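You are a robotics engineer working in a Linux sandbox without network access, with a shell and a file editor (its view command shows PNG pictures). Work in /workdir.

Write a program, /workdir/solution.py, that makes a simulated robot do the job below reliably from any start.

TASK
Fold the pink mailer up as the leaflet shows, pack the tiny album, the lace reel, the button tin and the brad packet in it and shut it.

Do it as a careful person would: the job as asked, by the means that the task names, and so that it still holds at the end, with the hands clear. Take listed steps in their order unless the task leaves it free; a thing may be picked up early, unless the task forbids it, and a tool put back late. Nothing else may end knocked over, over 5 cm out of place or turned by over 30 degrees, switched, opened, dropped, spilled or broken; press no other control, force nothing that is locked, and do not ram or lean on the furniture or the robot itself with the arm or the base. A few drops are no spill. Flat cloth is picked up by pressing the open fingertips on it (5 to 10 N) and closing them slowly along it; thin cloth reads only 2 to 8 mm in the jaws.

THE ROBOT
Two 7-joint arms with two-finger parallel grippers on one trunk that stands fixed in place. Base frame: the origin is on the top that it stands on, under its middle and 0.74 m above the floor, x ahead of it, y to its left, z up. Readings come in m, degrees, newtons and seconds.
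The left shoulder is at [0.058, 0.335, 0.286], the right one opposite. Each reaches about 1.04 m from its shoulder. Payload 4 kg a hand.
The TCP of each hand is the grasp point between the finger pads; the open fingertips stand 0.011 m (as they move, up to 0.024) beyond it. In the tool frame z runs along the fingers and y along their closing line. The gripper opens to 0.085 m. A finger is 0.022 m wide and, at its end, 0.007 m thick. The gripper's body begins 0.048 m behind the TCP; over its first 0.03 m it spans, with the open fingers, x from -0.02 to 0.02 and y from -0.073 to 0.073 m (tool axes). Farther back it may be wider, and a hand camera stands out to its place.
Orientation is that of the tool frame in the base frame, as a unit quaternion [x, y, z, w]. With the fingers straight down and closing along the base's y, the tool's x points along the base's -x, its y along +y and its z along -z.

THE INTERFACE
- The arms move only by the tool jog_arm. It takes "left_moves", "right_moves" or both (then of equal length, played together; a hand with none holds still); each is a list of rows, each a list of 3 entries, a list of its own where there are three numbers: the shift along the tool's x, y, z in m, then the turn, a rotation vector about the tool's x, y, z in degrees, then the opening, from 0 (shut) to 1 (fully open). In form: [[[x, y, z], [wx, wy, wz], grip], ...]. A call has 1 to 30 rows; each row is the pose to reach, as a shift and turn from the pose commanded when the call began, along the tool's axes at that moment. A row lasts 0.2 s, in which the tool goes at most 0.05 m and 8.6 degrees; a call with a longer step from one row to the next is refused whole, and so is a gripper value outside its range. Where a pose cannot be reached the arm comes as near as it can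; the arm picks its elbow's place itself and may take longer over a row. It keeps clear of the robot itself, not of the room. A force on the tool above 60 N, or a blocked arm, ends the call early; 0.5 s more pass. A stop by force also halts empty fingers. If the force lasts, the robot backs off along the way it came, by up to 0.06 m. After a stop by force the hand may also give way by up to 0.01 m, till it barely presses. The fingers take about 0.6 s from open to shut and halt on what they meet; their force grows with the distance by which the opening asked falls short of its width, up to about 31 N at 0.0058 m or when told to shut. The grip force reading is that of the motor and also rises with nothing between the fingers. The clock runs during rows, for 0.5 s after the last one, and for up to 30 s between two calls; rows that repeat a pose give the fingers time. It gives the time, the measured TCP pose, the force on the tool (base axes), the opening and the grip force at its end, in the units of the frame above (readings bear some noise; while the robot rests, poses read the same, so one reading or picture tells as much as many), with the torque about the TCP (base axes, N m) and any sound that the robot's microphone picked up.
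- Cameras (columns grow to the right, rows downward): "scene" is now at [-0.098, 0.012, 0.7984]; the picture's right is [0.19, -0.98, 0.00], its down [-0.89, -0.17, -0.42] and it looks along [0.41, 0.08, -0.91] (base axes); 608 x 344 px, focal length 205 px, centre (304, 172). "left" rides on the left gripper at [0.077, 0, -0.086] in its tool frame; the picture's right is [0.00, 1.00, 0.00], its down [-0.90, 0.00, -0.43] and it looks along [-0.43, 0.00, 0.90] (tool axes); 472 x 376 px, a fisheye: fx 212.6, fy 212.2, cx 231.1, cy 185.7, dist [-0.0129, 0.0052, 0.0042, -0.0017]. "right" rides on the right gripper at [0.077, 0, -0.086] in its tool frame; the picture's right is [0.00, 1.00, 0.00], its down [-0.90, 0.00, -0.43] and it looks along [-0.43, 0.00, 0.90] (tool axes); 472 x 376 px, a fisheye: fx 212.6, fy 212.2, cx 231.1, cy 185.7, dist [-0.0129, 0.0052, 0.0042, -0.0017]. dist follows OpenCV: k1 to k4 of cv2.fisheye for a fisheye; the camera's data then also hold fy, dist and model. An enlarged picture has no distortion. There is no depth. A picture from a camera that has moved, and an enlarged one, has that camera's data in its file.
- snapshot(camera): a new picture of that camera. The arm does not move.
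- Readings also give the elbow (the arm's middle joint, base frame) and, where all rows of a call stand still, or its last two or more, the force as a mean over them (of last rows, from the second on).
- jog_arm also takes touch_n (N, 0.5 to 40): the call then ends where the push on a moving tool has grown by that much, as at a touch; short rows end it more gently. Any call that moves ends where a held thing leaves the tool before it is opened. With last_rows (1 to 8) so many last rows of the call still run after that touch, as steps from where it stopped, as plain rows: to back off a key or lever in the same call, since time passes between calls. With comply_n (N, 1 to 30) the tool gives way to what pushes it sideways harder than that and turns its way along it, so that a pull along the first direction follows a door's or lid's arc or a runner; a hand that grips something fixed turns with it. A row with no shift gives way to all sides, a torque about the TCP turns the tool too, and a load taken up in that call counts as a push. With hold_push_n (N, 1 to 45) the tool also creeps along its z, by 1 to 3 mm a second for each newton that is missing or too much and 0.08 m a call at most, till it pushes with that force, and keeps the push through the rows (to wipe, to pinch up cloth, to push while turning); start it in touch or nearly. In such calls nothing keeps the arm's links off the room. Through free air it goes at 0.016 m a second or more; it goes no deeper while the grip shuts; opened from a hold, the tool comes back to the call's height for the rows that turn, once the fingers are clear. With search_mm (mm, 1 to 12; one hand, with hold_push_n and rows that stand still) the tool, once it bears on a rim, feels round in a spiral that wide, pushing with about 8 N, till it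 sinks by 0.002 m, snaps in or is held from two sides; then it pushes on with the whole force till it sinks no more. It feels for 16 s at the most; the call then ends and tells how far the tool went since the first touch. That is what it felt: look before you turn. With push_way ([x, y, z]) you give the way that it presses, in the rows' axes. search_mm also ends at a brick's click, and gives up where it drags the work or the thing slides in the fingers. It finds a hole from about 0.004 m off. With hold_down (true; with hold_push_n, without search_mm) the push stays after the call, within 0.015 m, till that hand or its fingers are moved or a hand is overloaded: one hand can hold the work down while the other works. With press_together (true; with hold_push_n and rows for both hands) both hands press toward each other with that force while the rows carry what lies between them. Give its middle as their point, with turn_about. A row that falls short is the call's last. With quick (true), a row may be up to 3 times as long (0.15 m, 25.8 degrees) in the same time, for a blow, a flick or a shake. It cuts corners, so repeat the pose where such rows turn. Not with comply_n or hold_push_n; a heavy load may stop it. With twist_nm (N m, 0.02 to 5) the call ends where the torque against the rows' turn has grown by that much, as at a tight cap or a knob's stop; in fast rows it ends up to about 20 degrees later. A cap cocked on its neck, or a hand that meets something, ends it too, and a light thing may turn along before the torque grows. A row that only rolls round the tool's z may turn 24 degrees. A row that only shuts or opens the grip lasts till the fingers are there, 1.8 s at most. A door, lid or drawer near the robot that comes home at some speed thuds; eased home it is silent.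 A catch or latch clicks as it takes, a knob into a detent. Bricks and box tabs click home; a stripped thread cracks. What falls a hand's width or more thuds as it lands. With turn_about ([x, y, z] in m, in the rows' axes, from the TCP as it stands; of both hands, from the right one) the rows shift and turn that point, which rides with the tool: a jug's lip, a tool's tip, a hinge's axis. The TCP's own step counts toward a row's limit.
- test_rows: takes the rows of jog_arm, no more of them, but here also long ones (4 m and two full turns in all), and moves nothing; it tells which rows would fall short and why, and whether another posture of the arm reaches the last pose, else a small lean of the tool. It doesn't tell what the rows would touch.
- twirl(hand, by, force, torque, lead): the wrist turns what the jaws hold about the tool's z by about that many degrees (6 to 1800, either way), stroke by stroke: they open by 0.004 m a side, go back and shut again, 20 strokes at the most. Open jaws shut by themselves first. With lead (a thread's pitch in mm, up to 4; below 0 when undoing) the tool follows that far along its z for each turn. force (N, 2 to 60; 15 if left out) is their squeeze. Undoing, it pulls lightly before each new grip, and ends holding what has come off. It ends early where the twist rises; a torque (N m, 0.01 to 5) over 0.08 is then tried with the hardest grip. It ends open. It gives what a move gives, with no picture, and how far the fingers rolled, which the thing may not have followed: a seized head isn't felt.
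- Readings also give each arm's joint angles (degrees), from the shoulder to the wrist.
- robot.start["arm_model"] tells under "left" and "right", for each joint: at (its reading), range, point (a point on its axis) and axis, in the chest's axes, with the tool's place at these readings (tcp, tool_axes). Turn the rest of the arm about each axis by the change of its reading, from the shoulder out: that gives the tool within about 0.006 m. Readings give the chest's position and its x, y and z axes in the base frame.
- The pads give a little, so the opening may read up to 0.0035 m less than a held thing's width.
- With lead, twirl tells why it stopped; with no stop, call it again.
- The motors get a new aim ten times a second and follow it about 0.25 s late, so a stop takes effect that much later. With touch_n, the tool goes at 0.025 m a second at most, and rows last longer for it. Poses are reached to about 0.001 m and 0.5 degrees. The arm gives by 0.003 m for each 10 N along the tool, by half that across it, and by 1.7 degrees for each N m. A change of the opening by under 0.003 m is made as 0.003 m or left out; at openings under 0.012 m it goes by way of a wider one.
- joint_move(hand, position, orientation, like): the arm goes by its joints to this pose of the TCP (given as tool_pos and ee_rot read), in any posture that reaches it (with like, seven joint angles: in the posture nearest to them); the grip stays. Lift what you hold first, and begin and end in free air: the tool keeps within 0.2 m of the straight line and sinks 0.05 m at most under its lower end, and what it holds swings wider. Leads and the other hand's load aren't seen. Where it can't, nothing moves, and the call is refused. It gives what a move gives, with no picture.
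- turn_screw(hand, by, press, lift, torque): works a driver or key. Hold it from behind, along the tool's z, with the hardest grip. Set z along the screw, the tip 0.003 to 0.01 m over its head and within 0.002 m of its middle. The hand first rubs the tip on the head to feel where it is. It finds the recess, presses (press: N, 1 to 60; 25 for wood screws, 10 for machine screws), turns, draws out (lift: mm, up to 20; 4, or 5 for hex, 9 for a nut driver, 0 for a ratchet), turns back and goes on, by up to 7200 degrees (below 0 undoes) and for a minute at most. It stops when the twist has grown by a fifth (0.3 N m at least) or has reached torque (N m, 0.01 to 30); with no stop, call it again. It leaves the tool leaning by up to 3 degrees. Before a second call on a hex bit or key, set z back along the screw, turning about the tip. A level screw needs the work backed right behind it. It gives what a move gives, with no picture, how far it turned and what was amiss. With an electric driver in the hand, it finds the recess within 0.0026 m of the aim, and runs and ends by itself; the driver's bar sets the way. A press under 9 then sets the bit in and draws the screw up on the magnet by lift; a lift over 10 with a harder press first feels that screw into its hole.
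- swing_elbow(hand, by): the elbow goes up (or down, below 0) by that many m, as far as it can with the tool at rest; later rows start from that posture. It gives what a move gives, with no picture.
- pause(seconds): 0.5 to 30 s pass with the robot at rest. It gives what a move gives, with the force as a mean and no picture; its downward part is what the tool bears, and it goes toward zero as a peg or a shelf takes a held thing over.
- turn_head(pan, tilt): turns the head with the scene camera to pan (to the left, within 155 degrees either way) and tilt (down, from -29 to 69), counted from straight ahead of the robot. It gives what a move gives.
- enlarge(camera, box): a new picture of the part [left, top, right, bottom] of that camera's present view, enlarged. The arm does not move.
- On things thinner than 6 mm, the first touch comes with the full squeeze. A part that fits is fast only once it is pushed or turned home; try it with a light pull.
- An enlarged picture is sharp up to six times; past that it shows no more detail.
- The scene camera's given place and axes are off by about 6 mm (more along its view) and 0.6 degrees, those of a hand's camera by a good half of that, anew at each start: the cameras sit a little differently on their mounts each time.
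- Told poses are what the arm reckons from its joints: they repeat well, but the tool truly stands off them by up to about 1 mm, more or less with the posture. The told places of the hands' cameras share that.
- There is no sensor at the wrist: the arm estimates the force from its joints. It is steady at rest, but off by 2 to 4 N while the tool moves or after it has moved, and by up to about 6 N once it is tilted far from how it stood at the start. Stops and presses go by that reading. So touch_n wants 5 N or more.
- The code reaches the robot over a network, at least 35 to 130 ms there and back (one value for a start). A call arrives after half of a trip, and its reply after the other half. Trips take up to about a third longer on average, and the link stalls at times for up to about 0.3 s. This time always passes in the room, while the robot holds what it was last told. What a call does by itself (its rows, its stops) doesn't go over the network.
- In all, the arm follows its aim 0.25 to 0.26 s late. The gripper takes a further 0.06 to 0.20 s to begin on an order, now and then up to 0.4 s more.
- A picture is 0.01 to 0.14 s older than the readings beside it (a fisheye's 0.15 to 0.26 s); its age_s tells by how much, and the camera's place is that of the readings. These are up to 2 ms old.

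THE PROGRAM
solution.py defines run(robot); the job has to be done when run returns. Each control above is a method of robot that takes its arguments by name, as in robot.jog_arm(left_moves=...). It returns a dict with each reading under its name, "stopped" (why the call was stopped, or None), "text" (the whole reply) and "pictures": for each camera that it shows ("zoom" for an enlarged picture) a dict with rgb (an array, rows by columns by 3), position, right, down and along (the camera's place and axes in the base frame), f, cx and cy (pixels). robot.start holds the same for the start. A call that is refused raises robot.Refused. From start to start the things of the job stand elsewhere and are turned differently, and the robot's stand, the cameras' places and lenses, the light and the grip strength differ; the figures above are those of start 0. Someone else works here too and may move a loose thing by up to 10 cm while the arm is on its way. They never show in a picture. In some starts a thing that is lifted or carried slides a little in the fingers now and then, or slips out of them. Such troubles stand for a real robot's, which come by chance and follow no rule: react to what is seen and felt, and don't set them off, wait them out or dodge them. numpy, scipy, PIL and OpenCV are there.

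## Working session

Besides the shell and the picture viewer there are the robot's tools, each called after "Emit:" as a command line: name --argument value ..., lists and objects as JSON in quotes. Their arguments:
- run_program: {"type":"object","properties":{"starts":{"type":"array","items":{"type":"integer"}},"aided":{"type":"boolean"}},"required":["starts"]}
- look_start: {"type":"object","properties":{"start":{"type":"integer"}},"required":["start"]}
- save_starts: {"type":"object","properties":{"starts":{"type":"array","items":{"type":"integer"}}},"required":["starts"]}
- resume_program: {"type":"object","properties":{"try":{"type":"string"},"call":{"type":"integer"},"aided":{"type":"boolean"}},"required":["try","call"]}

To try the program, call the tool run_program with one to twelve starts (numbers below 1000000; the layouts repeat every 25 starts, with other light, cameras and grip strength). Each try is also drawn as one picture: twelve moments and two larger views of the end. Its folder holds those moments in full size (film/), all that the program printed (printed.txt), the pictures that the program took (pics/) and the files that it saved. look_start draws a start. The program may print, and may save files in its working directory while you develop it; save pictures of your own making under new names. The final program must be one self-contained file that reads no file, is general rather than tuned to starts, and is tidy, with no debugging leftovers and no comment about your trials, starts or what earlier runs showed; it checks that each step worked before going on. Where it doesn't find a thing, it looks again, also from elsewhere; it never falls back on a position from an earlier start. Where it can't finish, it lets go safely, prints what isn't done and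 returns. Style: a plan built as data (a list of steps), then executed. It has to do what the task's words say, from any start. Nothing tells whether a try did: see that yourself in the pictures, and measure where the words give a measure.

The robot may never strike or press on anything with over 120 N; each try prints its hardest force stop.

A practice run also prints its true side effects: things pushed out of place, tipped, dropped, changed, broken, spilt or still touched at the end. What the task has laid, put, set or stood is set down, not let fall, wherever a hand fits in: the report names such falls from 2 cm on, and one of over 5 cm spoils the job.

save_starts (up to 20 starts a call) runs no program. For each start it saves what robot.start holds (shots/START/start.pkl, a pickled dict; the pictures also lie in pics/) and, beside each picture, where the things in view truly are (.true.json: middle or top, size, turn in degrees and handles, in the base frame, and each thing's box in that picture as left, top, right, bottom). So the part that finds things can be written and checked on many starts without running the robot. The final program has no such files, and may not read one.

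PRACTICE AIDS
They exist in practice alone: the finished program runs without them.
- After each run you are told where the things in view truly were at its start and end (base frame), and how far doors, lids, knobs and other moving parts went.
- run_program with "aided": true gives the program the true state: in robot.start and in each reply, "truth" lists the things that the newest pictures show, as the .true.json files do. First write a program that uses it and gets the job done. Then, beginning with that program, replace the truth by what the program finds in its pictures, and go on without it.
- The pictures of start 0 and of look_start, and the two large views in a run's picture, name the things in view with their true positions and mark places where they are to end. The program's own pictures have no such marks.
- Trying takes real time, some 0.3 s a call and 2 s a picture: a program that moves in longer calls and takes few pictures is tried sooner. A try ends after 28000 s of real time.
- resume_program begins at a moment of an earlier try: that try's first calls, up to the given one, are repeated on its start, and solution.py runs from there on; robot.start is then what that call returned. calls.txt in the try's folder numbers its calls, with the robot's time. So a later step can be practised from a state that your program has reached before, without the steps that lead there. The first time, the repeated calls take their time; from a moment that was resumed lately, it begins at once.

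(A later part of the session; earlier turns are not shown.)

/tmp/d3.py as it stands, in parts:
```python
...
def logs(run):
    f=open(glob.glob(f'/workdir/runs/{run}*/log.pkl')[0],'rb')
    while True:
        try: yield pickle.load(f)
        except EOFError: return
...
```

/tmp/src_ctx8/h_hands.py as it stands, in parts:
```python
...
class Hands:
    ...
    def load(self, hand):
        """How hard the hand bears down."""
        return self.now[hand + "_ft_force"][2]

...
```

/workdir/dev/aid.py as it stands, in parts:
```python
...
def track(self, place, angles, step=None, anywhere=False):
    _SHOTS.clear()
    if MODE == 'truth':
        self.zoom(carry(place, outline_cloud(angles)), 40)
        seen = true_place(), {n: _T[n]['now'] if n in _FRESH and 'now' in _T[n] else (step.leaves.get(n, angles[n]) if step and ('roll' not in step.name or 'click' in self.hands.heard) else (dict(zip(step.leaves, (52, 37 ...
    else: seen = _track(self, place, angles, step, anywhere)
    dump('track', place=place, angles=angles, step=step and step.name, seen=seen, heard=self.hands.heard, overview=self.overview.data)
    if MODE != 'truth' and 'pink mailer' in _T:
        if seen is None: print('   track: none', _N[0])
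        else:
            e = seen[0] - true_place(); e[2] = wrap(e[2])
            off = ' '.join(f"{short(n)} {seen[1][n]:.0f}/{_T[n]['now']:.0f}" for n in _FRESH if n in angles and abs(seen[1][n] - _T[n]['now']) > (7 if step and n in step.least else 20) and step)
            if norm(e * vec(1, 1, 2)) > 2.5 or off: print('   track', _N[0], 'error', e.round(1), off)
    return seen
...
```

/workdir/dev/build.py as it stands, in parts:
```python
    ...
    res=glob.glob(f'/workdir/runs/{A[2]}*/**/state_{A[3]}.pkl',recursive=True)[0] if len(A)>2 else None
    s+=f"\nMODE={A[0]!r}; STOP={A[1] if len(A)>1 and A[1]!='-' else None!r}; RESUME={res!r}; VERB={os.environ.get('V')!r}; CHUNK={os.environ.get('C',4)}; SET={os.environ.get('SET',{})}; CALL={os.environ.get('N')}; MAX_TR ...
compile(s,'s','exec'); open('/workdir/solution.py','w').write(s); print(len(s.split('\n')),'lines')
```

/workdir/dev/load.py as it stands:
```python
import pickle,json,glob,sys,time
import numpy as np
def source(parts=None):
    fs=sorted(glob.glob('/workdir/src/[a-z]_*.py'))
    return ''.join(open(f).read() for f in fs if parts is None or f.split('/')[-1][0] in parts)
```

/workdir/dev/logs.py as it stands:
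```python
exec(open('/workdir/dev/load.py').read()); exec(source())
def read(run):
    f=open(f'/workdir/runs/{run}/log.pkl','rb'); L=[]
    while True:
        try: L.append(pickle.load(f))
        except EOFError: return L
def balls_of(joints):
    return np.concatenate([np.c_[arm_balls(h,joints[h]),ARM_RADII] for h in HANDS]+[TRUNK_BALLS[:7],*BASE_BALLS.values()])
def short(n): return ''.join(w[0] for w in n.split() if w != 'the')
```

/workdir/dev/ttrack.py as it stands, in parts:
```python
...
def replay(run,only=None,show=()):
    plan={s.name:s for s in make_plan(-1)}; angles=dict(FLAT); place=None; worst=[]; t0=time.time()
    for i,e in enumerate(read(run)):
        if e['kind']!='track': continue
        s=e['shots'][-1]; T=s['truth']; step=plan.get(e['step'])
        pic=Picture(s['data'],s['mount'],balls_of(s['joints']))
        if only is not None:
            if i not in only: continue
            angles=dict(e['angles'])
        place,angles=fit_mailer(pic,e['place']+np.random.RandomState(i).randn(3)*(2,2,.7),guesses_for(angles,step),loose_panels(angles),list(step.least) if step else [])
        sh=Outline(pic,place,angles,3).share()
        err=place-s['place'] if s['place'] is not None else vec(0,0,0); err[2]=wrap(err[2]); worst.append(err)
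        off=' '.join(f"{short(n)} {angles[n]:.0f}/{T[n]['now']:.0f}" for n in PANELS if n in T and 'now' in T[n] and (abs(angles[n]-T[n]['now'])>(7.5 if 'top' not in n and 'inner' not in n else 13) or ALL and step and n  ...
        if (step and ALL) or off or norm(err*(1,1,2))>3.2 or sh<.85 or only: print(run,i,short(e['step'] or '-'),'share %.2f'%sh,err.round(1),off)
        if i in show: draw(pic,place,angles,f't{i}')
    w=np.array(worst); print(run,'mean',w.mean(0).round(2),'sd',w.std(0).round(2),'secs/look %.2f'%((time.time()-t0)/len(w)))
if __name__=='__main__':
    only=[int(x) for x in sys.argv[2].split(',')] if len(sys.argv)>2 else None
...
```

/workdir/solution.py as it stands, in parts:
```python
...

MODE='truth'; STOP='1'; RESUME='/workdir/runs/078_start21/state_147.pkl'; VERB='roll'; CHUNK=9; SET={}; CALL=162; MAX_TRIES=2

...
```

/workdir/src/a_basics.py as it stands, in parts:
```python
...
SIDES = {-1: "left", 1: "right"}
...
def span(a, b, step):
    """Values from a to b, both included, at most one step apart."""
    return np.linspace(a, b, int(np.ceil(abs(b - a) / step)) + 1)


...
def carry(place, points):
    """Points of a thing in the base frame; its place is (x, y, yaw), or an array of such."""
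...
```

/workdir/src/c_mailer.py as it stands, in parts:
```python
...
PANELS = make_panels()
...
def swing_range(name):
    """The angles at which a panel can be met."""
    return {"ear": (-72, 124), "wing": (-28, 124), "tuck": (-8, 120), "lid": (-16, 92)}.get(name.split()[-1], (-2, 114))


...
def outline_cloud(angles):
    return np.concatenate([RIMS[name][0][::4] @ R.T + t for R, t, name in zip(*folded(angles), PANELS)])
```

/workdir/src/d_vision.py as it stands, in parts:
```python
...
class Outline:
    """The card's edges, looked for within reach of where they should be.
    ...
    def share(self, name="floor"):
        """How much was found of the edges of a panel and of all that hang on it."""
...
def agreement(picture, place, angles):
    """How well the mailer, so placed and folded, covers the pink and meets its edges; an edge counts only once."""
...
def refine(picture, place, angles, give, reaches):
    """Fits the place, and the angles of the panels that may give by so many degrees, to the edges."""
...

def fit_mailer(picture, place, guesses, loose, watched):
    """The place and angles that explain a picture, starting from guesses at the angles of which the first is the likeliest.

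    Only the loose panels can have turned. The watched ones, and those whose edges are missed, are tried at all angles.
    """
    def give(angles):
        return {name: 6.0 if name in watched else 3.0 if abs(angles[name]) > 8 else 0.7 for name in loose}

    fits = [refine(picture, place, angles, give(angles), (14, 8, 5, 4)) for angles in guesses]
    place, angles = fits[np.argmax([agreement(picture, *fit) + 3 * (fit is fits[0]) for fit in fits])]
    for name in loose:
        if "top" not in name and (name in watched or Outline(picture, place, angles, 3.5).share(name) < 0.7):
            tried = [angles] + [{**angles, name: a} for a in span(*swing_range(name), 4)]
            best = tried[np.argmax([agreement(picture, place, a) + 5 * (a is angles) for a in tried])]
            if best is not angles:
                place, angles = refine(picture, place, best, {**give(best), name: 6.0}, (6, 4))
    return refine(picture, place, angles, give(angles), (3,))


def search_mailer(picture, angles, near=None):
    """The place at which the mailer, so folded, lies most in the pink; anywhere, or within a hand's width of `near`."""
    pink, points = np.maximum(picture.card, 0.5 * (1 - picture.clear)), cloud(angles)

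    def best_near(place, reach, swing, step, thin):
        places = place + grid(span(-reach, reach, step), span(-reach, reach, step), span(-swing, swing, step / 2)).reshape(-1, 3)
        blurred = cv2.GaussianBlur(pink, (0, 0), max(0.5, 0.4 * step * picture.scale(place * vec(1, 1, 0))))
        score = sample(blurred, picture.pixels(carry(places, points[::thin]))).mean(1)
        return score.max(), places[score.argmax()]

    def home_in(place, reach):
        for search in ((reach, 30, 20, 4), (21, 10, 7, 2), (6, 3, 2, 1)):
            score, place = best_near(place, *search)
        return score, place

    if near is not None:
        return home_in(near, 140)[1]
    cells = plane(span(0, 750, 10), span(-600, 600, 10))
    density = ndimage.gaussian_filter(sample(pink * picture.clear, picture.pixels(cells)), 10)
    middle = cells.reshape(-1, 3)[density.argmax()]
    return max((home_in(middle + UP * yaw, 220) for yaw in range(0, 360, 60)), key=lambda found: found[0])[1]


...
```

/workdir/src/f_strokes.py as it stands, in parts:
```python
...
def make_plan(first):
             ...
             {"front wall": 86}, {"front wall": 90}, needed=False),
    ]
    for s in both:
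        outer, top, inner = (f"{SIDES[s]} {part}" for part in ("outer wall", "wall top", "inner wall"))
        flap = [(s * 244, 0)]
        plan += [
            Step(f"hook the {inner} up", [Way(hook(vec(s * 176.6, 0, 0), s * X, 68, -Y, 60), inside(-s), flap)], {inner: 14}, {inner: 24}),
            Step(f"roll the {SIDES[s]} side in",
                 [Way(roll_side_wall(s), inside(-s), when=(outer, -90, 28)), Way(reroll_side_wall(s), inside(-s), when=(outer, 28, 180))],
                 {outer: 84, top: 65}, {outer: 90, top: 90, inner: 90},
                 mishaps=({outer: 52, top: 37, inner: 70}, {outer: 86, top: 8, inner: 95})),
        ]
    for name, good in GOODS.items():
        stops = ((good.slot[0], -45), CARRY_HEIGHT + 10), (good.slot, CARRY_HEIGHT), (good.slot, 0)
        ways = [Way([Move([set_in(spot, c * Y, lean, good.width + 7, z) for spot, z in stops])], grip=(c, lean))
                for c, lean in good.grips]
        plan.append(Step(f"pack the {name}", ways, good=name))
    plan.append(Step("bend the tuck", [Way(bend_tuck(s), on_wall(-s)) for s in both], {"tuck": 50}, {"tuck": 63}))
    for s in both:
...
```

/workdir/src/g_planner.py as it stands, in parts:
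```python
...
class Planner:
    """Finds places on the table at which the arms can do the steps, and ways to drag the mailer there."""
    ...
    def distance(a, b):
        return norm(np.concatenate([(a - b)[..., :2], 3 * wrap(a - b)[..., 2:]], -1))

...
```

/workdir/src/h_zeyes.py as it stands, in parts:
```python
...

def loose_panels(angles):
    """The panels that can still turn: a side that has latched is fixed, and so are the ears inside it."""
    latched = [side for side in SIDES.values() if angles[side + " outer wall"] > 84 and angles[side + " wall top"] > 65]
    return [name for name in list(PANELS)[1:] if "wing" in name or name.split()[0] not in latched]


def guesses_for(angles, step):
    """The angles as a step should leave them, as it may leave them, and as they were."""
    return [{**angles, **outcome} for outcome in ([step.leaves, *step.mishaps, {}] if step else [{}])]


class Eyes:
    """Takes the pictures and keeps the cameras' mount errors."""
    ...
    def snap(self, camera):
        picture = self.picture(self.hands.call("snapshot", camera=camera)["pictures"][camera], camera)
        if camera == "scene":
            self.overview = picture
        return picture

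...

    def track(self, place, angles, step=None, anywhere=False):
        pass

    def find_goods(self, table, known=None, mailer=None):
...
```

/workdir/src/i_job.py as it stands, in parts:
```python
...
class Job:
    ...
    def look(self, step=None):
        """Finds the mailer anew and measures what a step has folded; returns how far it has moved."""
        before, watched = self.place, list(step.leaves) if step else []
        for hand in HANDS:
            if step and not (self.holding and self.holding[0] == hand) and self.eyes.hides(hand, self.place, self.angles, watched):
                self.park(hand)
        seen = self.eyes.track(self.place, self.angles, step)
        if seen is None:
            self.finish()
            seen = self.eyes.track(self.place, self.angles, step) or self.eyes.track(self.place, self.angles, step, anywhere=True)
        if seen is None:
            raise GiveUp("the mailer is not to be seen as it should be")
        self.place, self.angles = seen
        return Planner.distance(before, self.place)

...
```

View /workdir/pics/s.png

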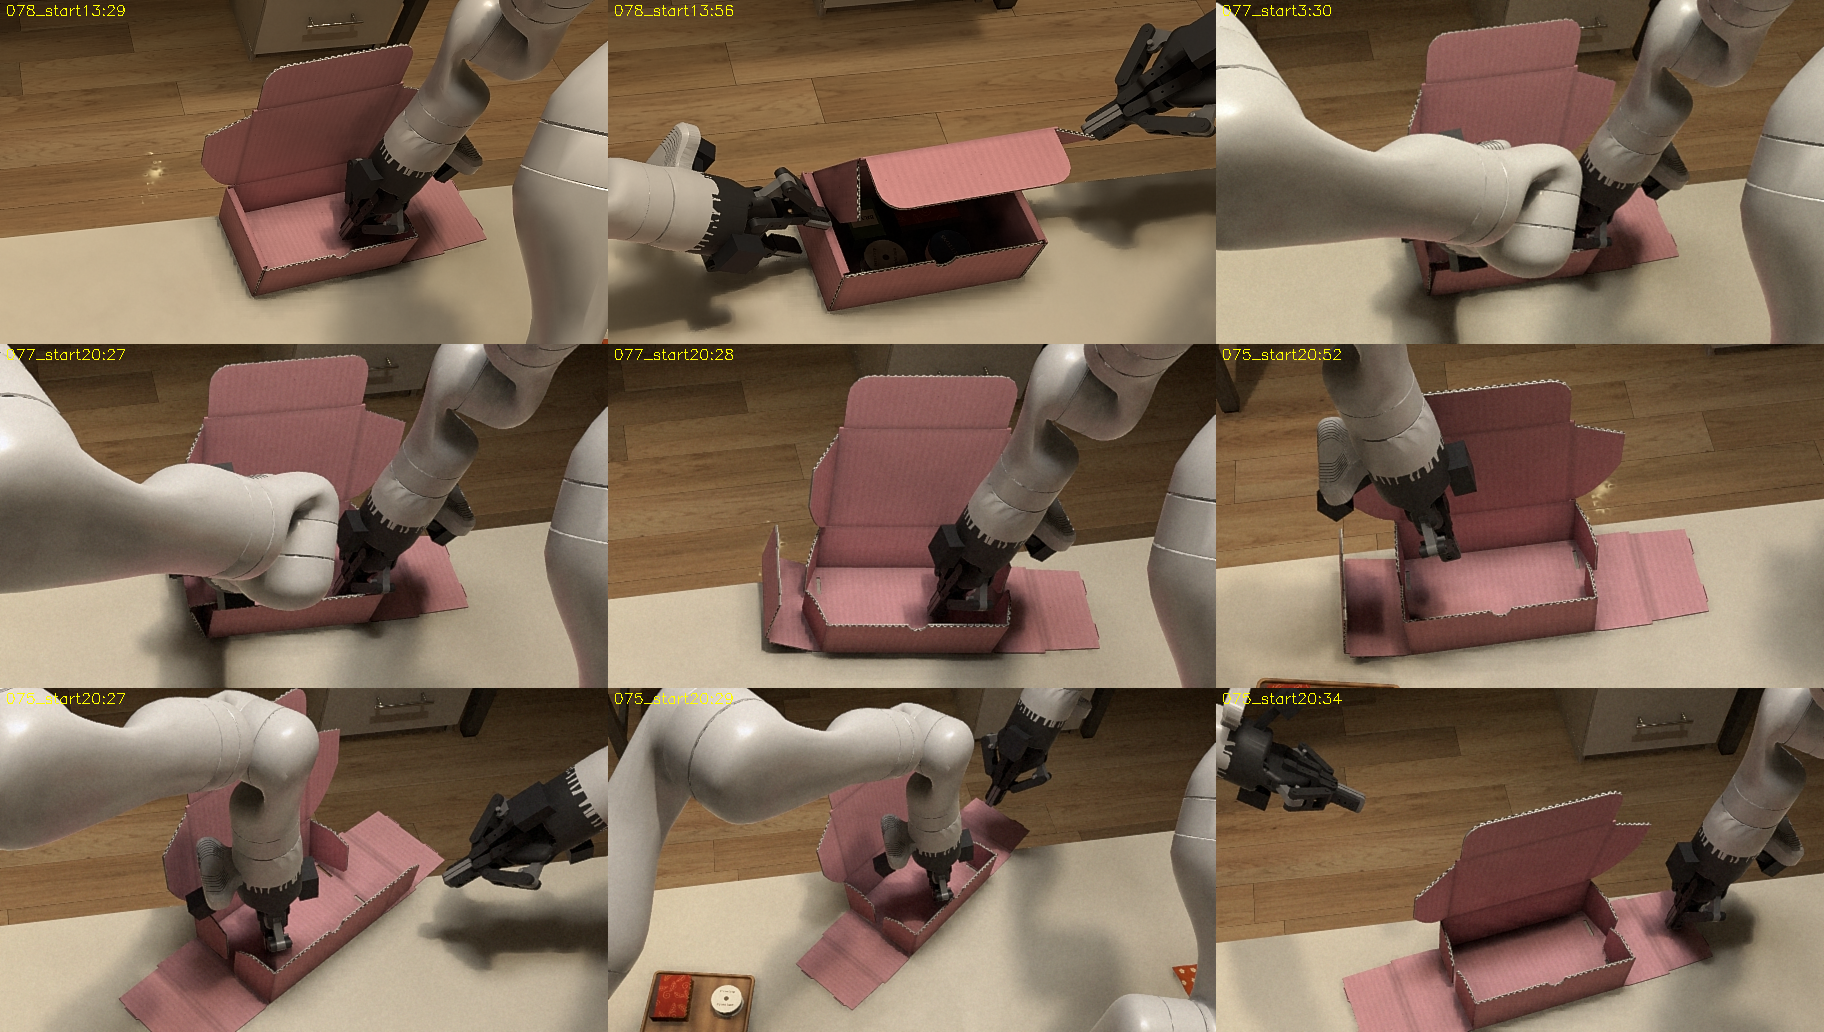

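```bash
cd /workdir; python3 - <<'E'
exec(open('/workdir/dev/logs.py').read())
for run,ii in (('077_start20',(28,29,30)),('075_start20',(42,51,52,53,57,58,63)),('078_start1',(35,36)),('078_start21',(29,30))):
    L=read(run)
    for i in ii:
        T=L[i]['all_truth']; F=L[i]['shots'][-1]['truth']; print(run,i,[(round(T[n]['now']),n in F) for n in ('left outer wall','left wall top','left inner wall')])
E
python3 - <<'E'
p='/workdir/src/f_strokes.py'; s=open(p).read()
s=s.replace("{outer: 86, top: 8, inner: 95}","{outer: 20, top: 10, inner: 72}")
open(p,'w').write(s)
p='/workdir/src/h_zeyes.py'; s=open(p).read()
s=s.replace('''    def track(self, place, angles, step=None, anywhere=False):
        pass
''','''    def track(self, place, angles, step=None):
        """The mailer's place and angles, or None. It is looked for where it was, then near there, then anywhere."""
        guesses, watched = guesses_for(angles, step), list(step.least) if step else []
        for search in (None, "near", "anywhere"):
            if search:
                place = search_mailer(self.snap("scene"), guesses[0], place if search == "near" else None)
            picture = self.zoom(carry(place, np.concatenate([outline_cloud(guess) for guess in guesses])), 30)
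            seen = fit_mailer(picture, place, guesses, loose_panels(angles), watched)
            outline = Outline(picture, *seen, 3)
            if outline.share() > 0.8 and outline.found.sum() > 40 and Planner.distance(place, seen[0]) < 30:
                return seen
        return None
''')
open(p,'w').write(s)
p='/workdir/src/i_job.py'; s=open(p).read()
s=s.replace("seen = self.eyes.track(self.place, self.angles, step) or self.eyes.track(self.place, self.angles, step, anywhere=True)","seen = self.eyes.track(self.place, self.angles, step)")
open(p,'w').write(s)
p='/workdir/dev/aid.py'; s=open(p).read()
s=s.replace(", anywhere=False","").replace(", anywhere)",")")
open(p,'w').write(s)
p='/workdir/dev/ttrack.py'; s=open(p).read()
s=s.replace('''        place,angles=fit_mailer(pic,e['place']+np.random.RandomState(i).randn(3)*(2,2,.7),guesses_for(angles,step),loose_panels(angles),list(step.least) if step else [])
''','''        eyes=Eyes(None); n=[0]
        def zoom(*a): n[0]+=1; return pic
        eyes.snap=lambda c: pic; eyes.zoom=zoom
        seen=eyes.track(e['place']+np.random.RandomState(i).randn(3)*(2,2,.7),angles,step)
        if n[0]>1: print(run,i,'searches',n[0],'FAILED' if seen is None else '')
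        if seen is None: angles=dict(e['seen'][1]) if e['seen'] else angles; continue
        place,angles=seen
''')
open(p,'w').write(s)
E
python3 dev/ttrack.py 078_start13,077_start20,075_start20 2>&1 | cut -c1-160 | sed 's/078_start//' | grep -v "\] lw -\?[01]/\(19\|20\)$"
```

```text
077_start20 28 [(0, False), (4, False), (79, False)]
077_start20 29 [(12, False), (3, False), (76, False)]
077_start20 30 [(12, False), (3, False), (76, False)]
075_start20 42 [(0, False), (1, False), (23, False)]
075_start20 51 [(42, False), (14, False), (67, False)]
075_start20 52 [(12, True), (14, True), (76, True)]
075_start20 53 [(12, True), (14, True), (76, True)]
075_start20 57 [(12, False), (14, False), (76, False)]
075_start20 58 [(12, True), (13, True), (74, True)]
075_start20 63 [(12, False), (13, False), (74, False)]
078_start1 35 [(52, False), (36, False), (71, False)]
078_start1 36 [(40, False), (37, False), (71, False)]
078_start21 29 [(52, False), (38, False), (70, False)]
078_start21 30 [(45, False), (40, False), (70, False)]
13 56 frwi share 0.94 [-0.7 -1.7 -0.2] lw 2/92 rw 0/13
13 57 frwi share 0.91 [-0.5 -1.8  0.3] lw 2/92 rw -3/6
13 mean [-1.12 -1.51 -0.03] sd [0.55 0.37 0.15] secs/look 0.33
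077_start20 27 searches 2 
077_start20 27 rlsi share 0.99 [ 0.8 -0.8  0.1] lwt 30/8 liw 69/99 rfe 92/76
077_start20 28 searches 2 
077_start20 28 rlsi share 0.93 [-0.1  0.8 -0.1] lfe 9/70 rfe 88/76
077_start20 29 rlsi share 0.93 [ 0.1 -0.1 -0.1] rfe 87/76
077_start20 30 rlsi share 0.92 [ 0.2 -0.2  0.2] rfe 86/76
077_start20 mean [ 0.88  0.23 -0.01] sd [0.58 0.39 0.15] secs/look 0.62
075_start20 21 flfei share 0.95 [ 0.5  1.2 -0.1] lbe 85/69 lw 1/19
075_start20 27 searches 2 
075_start20 28 searches 2 
075_start20 28 frfei share 0.97 [0.5 0.7 0.1] rfe 88/20
075_start20 29 frfei share 0.99 [0.8 0.9 0. ] rbe 85/76
075_start20 30 - share 0.94 [-0.8 -0.  -0.5] rbe 85/76
075_start20 31 - share 0.88 [ 0.1  1.  -0. ] rbe 85/76
075_start20 34 searches 2 
075_start20 34 fbw share 0.96 [ 0.3  0.5 -0.3] bw 98/90
075_start20 35 - share 0.96 [-0.2  0.9 -0. ] l 1/10
075_start20 36 - share 0.97 [-0.1  1.1 -0. ] l 1/10
075_start20 37 hliwu share 0.97 [-0.   1.1 -0. ] l 1/10
075_start20 38 - share 0.96 [-0.4  1.1 -0.1] l 1/10
075_start20 39 - share 0.97 [-0.4  0.6 -0. ] l 1/10
075_start20 40 - share 1.00 [-0.2  0.7  0.1] l 1/10
075_start20 41 - share 1.00 [-0.4  0.4  0.2] l 2/10
075_start20 45 searches 2 
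075_start20 46 searches 2 
075_start20 52 - share 0.83 [-0.5  0.5 -0.1] 
075_start20 53 - share 0.93 [-0.3  0.7 -0. ] low 26/12
075_start20 55 - share 0.84 [0.1 0.1 0.1] 
075_start20 61 - share 0.87 [ 0.7 -0.7  0.2] rbe 76/85
075_start20 62 - share 0.86 [ 0.7 -0.1  0.1] rbe 76/85
075_start20 63 rlsi share 0.93 [0.7 0.7 0.1] rbe 76/85
075_start20 64 - share 0.92 [ 0.7  0.8 -0. ] lwt 27/13
075_start20 65 - share 0.97 [0.9 0.7 0.1] lwt 28/13
075_start20 66 rrsi share 0.95 [0.8 0.8 0. ] lwt 27/12 liw 114/73
075_start20 mean [0.32 0.48 0.02] sd [0.62 0.44 0.16] secs/look 0.67
```

```bash
cd /workdir; python3 - <<'E' >/dev/null
import sys; sys.argv=['x']
src=open('/workdir/dev/ttrack.py').read().split("if __name__")[0]; exec(src)
ims=[]
for run,ii in (('078_start13',(56,)),('077_start20',(28,)),('075_start20',(21,28))):
    replay(run,None,ii); ims+=[cv2.imread(f'/workdir/pics/t{i}.png')[:,200:1116] for i in ii]
cv2.imwrite('/workdir/pics/s.png',np.vstack([np.hstack(ims[:2]),np.hstack(ims[2:])]))
E
```

```text
(no output)
```

View /workdir/pics/s.png

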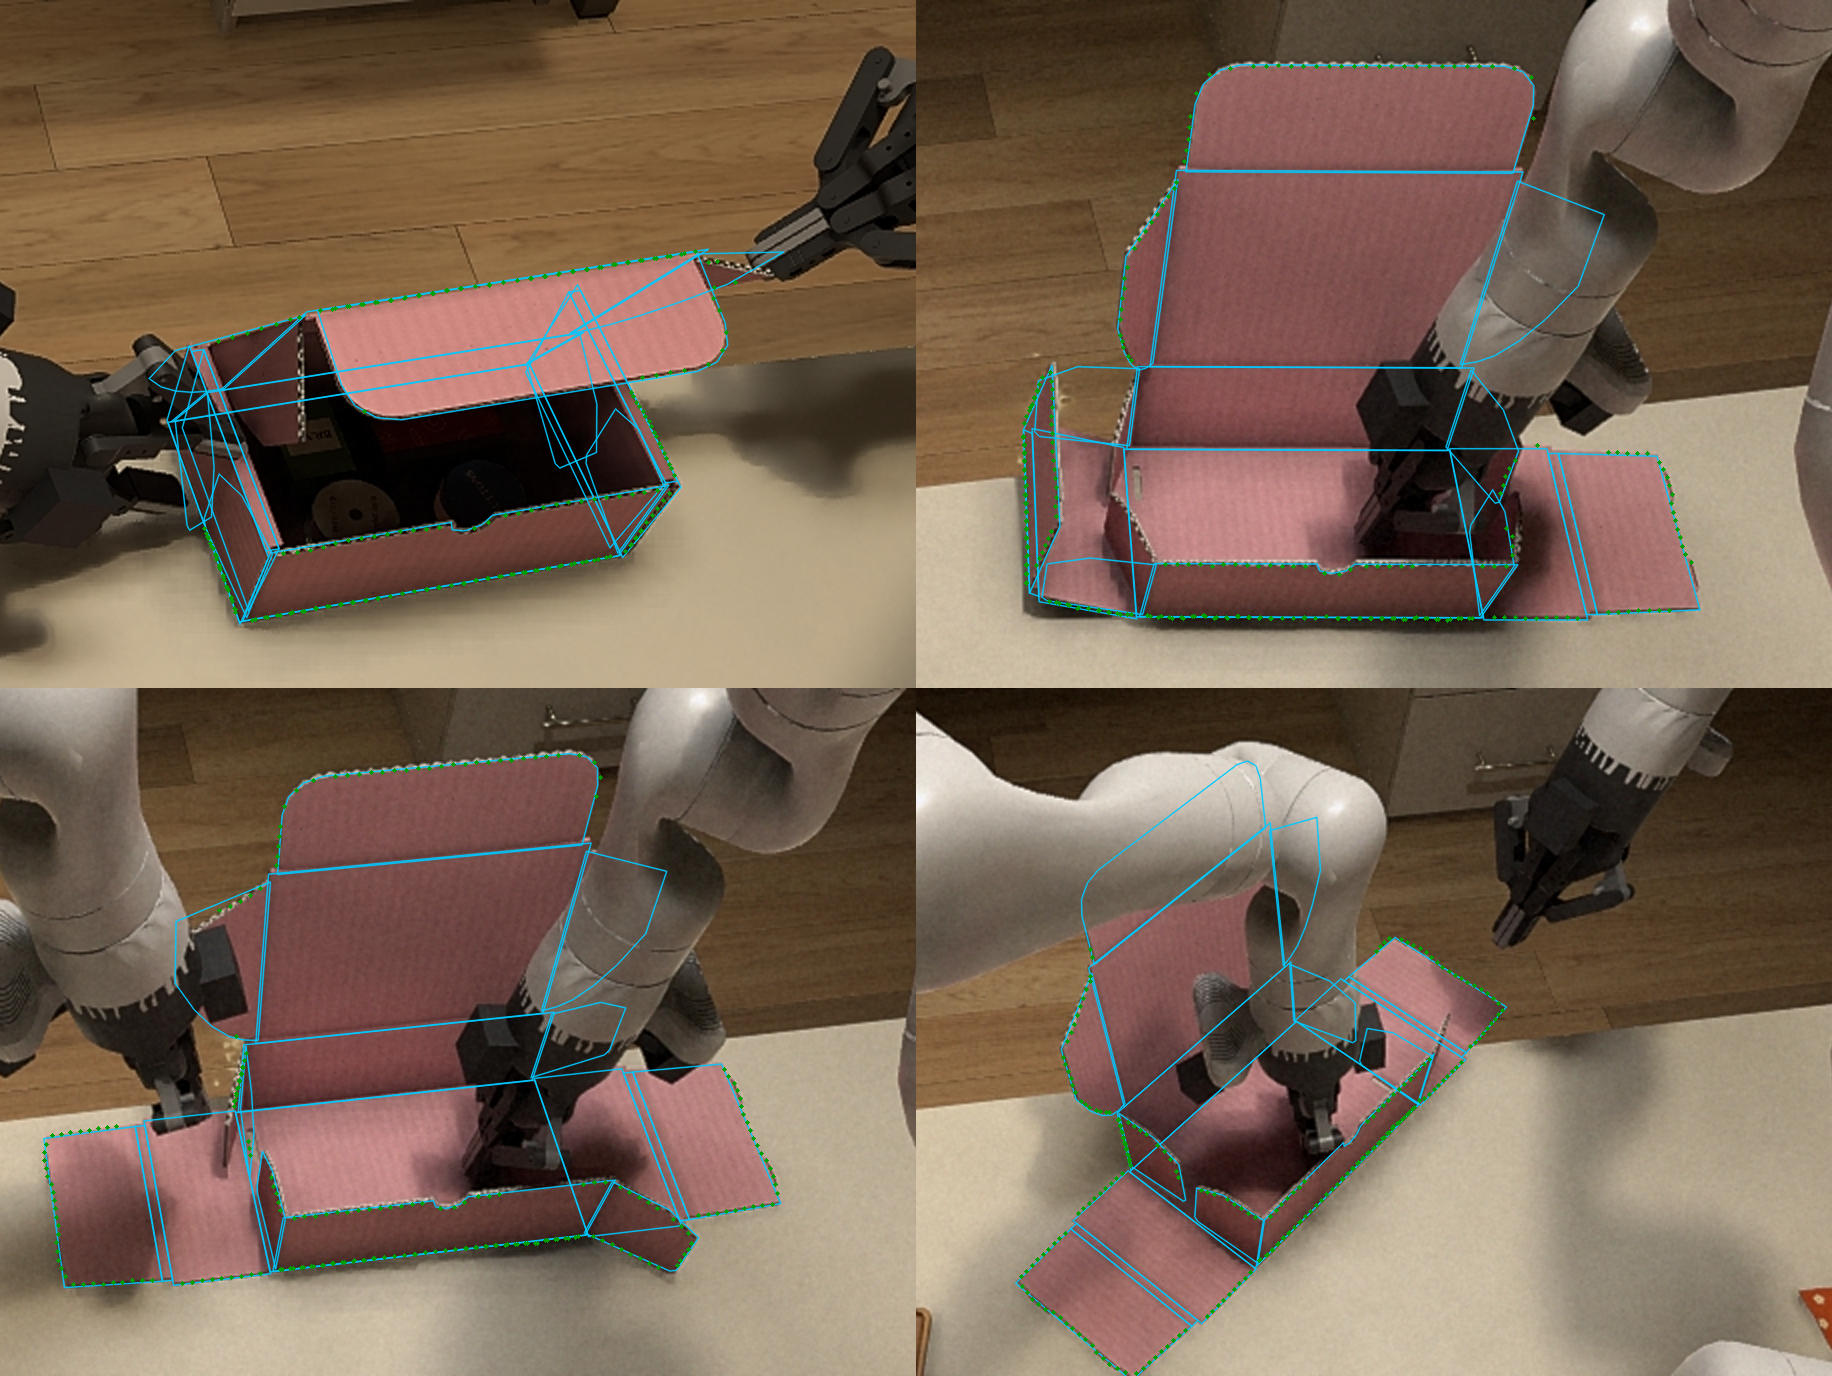

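```bash
cd /workdir; python3 - <<'E'
p='/workdir/src/d_vision.py'; s=open(p).read()
a=s.index('    for name in loose:\n'); b=s.index('def search_mailer')
s=s[:a]+'''    for _ in range(4):
        outline = Outline(picture, place, angles, 3.5)
        doubts = [name for name in loose if "top" not in name and (name in watched or outline.share(name) < 0.7)]
        turns = [(name, a) for name in doubts for a in span(*swing_range(name), 4) if abs(a - angles[name]) > 3]
        gains = [agreement(picture, place, {**angles, name: a}) - (3 if name in watched else 5) for name, a in turns]
        if not turns or max(gains) < agreement(picture, place, angles):
            break
        name, a = turns[np.argmax(gains)]
        place, angles = refine(picture, place, {**angles, name: a}, {**give(angles), name: 6.0}, (6, 4))
    return refine(picture, place, angles, give(angles), (3,))


'''+s[b:]
open(p,'w').write(s)
p='/workdir/src/h_zeyes.py'; s=open(p).read()
a=s.index('def loose_panels'); b=s.index('def guesses_for')
s=s[:a]+'''def loose_panels(angles):
    """The panels that can still turn: a side that has latched is fixed, with its ears and the walls that they hang on."""
    fixed = [side for side in SIDES.values() if angles[side + " outer wall"] > 84 and angles[side + " wall top"] > 65]
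    fixed += ["front", "back"] * bool(fixed) + ["floor"]
    return [name for name in PANELS if "wing" in name or name.split()[0] not in fixed]


'''+s[b:]
open(p,'w').write(s)
p='/workdir/src/f_strokes.py'; s=open(p).read()
s=s.replace('''{outer: 84, top: 65}, {outer: 90, top: 90, inner: 90},
                 mishaps=({outer: 52, top: 37, inner: 70}, {outer: 20, top: 10, inner: 72})),''','''{outer: 84, top: 65}, dict.fromkeys((outer, top, inner, "front wall", "back wall"), 89),
                 mishaps=({outer: 50, top: 37, inner: 70}, {outer: 14, top: 10, inner: 75})),''')
open(p,'w').write(s)
E
python3 dev/ttrack.py 078_start20,078_start13,078_start1,078_start21,077_start3,077_start20,075_start20 2>&1 | cut -c1-160 | sed 's/078_start//' | grep -v "\] lw -\?[01]/\(19\|20\)$"
```

```text
20 mean [1.05 0.77 0.09] sd [0.51 0.43 0.24] secs/look 0.25
13 mean [-0.93 -1.51 -0.04] sd [0.59 0.38 0.16] secs/look 0.26
1 36 searches 2 
1 mean [-0.21 -1.88 -0.  ] sd [0.51 0.37 0.13] secs/look 0.28
21 mean [-1.31  0.17  0.25] sd [0.36 0.51 0.16] secs/look 0.29
077_start3 30 searches 3 FAILED
077_start3 mean [-0.55  0.64  0.2 ] sd [0.53 0.32 0.19] secs/look 0.68
077_start20 27 searches 2 
077_start20 27 rlsi share 1.00 [ 0.6 -0.9  0.2] lwt 89/8 rfe 92/76
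077_start20 28 searches 2 
077_start20 28 rlsi share 0.98 [-0.1  0.8 -0.1] lfe 79/70 rfe 90/76
077_start20 29 rlsi share 0.93 [ 0.5  0.4 -0.3] lfe 80/88 rfe 90/76
077_start20 30 rlsi share 0.93 [0.3 0.  0.2] rfe 89/76
077_start20 mean [ 0.89  0.25 -0.02] sd [0.56 0.39 0.16] secs/look 0.53
075_start20 21 flfei share 0.95 [ 0.5  1.2 -0.1] lbe 85/69 lw 1/19
075_start20 27 searches 2 
075_start20 28 searches 2 
075_start20 28 frfei share 0.99 [0.6 0.6 0.1] rfe 12/20
075_start20 29 frfei share 0.99 [0.9 0.9 0. ] rbe 85/76
075_start20 30 - share 0.94 [-0.8 -0.  -0.5] rbe 85/76
075_start20 31 - share 0.88 [ 0.1  1.  -0. ] rbe 85/76
075_start20 34 searches 2 
075_start20 35 - share 0.96 [-0.1  0.5  0. ] l 0/10 t 9/-0
075_start20 36 - share 0.98 [0.  0.7 0. ] l 0/10
075_start20 37 hliwu share 0.98 [0.1 0.6 0. ] l 0/10
075_start20 38 - share 0.96 [-0.3  0.5 -0. ] l 0/10 t 7/-0
075_start20 39 - share 0.97 [-0.4  0.7  0.1] l 0/10
075_start20 40 - share 0.99 [-0.3  0.8  0.1] l 0/10
075_start20 41 - share 1.00 [-0.4  0.6  0.3] l 0/10
075_start20 42 rlsi share 0.99 [ 0.1  1.3 -0.2] l 0/9
075_start20 43 - share 0.97 [ 0.   1.1 -0.1] l 1/9
075_start20 44 - share 0.97 [ 0.3  1.  -0.1] l 1/9
075_start20 45 searches 2 
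075_start20 46 searches 2 
075_start20 47 - share 0.90 [-0.8  0.9  0.2] l 1/10
075_start20 48 - share 0.96 [-0.6  0.4  0.1] l 2/10
075_start20 49 - share 0.98 [-0.2  0.4  0.1] l 2/10
075_start20 50 - share 0.98 [-0.1  0.5  0. ] l 2/10
075_start20 51 rlsi share 0.94 [ 0.3  0.6 -0.1] l 2/10
075_start20 52 - share 0.83 [-0.2  0.5 -0.1] 
075_start20 53 - share 0.93 [-0.4  1.3 -0. ] low 28/12
075_start20 54 hriwu share 0.97 [-0.2  1.7  0. ] low 28/12 liw 55/76
075_start20 61 - share 0.87 [ 0.6 -0.6  0.1] rbe 75/85
075_start20 62 - share 0.86 [ 0.7 -0.4  0.2] rbe 75/85
075_start20 63 rlsi share 0.93 [0.6 0.5 0.1] rbe 75/85
075_start20 mean [0.3  0.52 0.05] sd [0.64 0.51 0.18] secs/look 0.69
```

```bash
cd /workdir; python3 - <<'E'
p='/workdir/src/h_zeyes.py'; s=open(p).read()
s=s.replace('''        for search in (None, "near", "anywhere"):
''','''        loose = loose_panels(angles)
        for search, loose in ((None, loose), ("near", loose), ("near", list(PANELS)[1:]), ("anywhere", loose)):
''').replace("guesses, loose_panels(angles), watched)","guesses, loose, watched)")
open(p,'w').write(s)
p='/workdir/src/f_strokes.py'; s=open(p).read()
s=s.replace("when=(outer, -90, 28)","when=(inner, -90, 50)").replace("when=(outer, 28, 180)","when=(inner, 50, 180)")
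open(p,'w').write(s)
E
ls shots | tr '\n' ' '; python3 - <<'E'
import json,glob
for st in (0,7,11,18):
    f=glob.glob(f'/workdir/shots/{st}/**/*scene.true.json',recursive=True)[0]; d=json.load(open(f)); d=d if isinstance(d,list) else d.get('things',d)
    print(st,[(t['name'],[round(1000*v) for v in t.get('centre',t.get('top',[]))],t.get('yaw')) for t in d if 'mailer' not in t['name']])
E
cat > /tmp/v2.py <<'E'
exec(open('/workdir/dev/logs.py').read())
ims=[]
for run in ('078_start20','078_start13','078_start1','078_start21','077_start3'):
    G=[e for e in read(run) if e['kind']=='goods']
    for e in (G[:1]+G[4:5]+G[-1:] if len(G)>3 else G[:1]):
        ims.append(np.ascontiguousarray(e['shots'][-1]['data']['rgb'][...,::-1]))
while len(ims)%3: ims.append(ims[0]*0)
cv2.imwrite('/workdir/pics/s.png',np.vstack([np.hstack(ims[k:k+3]) for k in range(0,len(ims),3)]))
E
python3 /tmp/v2.py
```

```text
0 1 10 11 12 13 14 15 16 17 18 19 2 20 21 22 23 24 3 4 5 6 7 8 9 0 [('tiny album', [343, 294, 14], -107.0), ('lace reel', [314, 213, 14], -110.0), ('button tin', [249, 327, 14], -118.0), ('brad packet', [221, 250, 13], -114.0), ('wooden goods platter', [282, 273, 5], -110.0)]
7 [('tiny album', [138, 115, 14], 89.0), ('lace reel', [144, 200, 14], 86.0), ('button tin', [238, 108, 14], 78.0), ('brad packet', [244, 190, 13], 82.0)]
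11 [('tiny album', [451, 370, 14], -101.0), ('lace reel', [431, 287, 14], -104.0), ('button tin', [354, 393, 14], -112.0), ('brad packet', [334, 314, 13], -108.0), ('wooden goods platter', [393, 343, 5], -104.0)]
18 [('tiny album', [576, -92, 14], 21.0), ('lace reel', [657, -65, 14], 18.0), ('button tin', [607, -187, 14], 10.0), ('brad packet', [685, -161, 13], 14.0), ('wooden goods platter', [630, -127, 5], 18.0)]
```

View /workdir/pics/s.png

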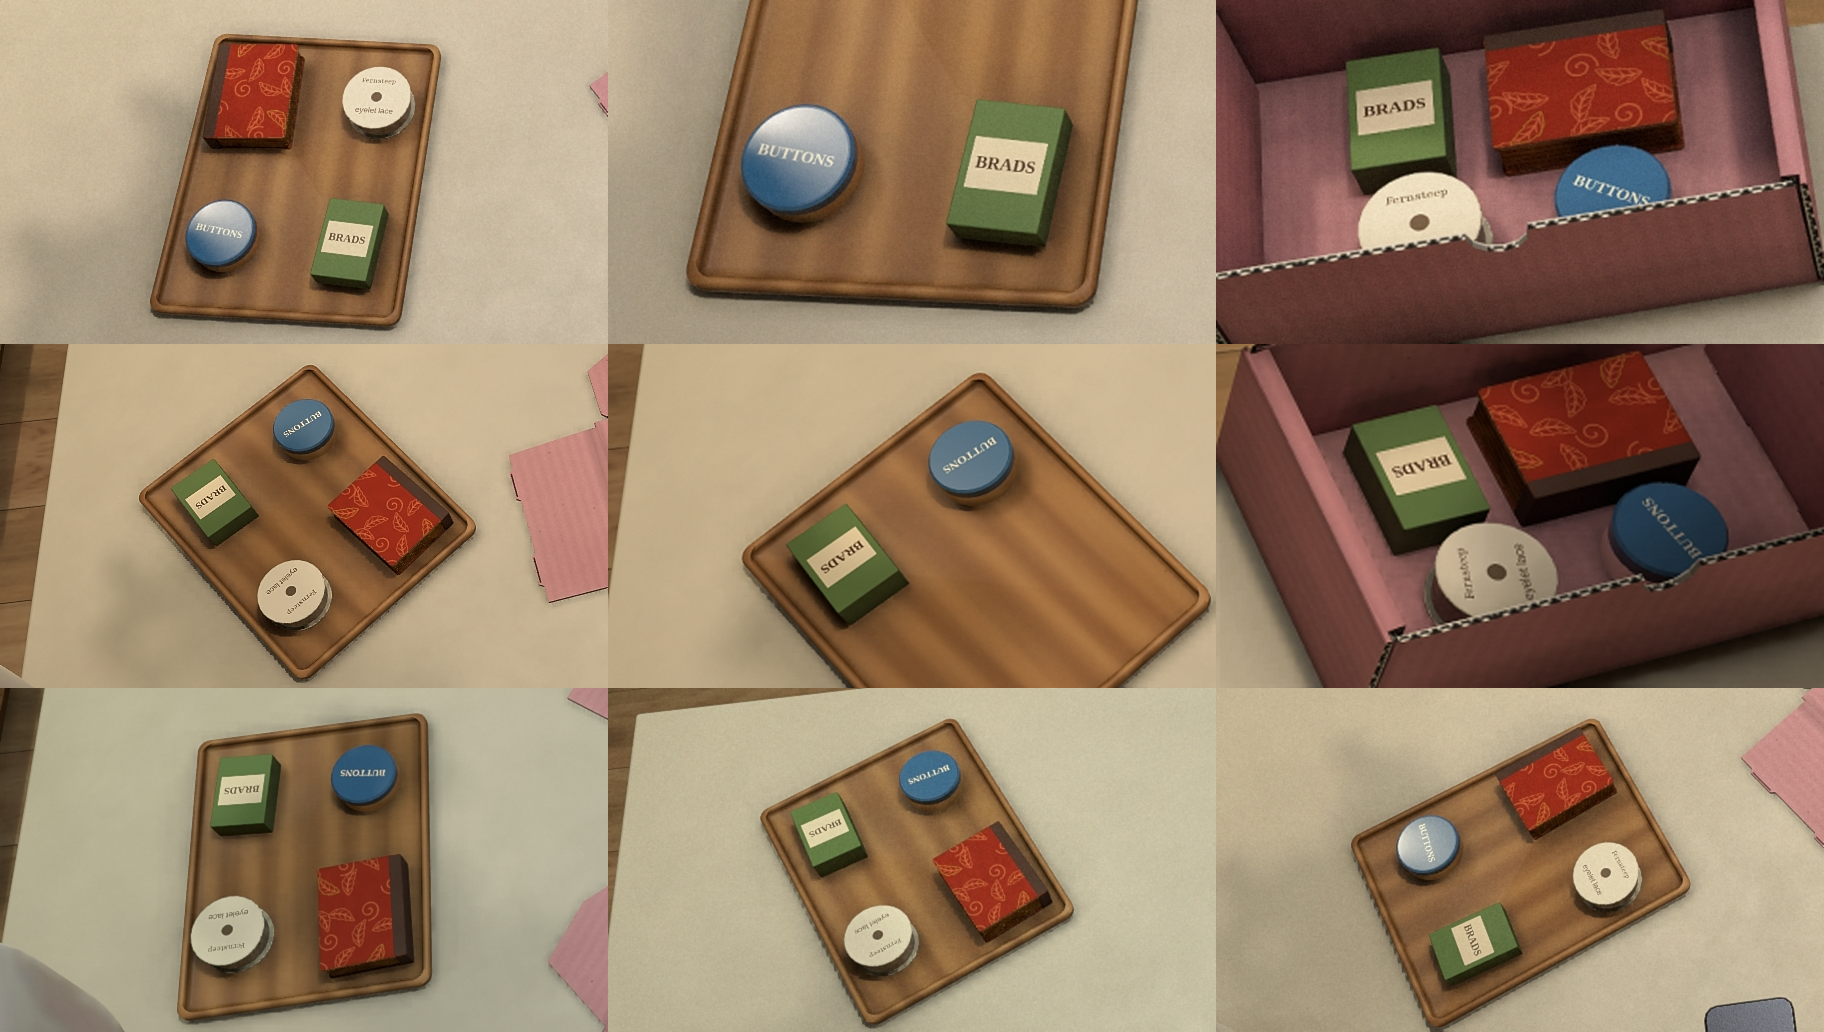

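```bash
cd /workdir; python3 - <<'E'
import cv2,glob,numpy as np
ims=[cv2.imread(glob.glob(f'/workdir/shots/{s}/**/*scene.png',recursive=True)[0]) for s in (0,3,5,7,10,11,14,17,18,19,23,24)]
cv2.imwrite('/workdir/pics/s2.png',np.vstack([np.hstack(ims[k:k+3]) for k in range(0,len(ims),3)]))
E
```

```text
(no output)
```

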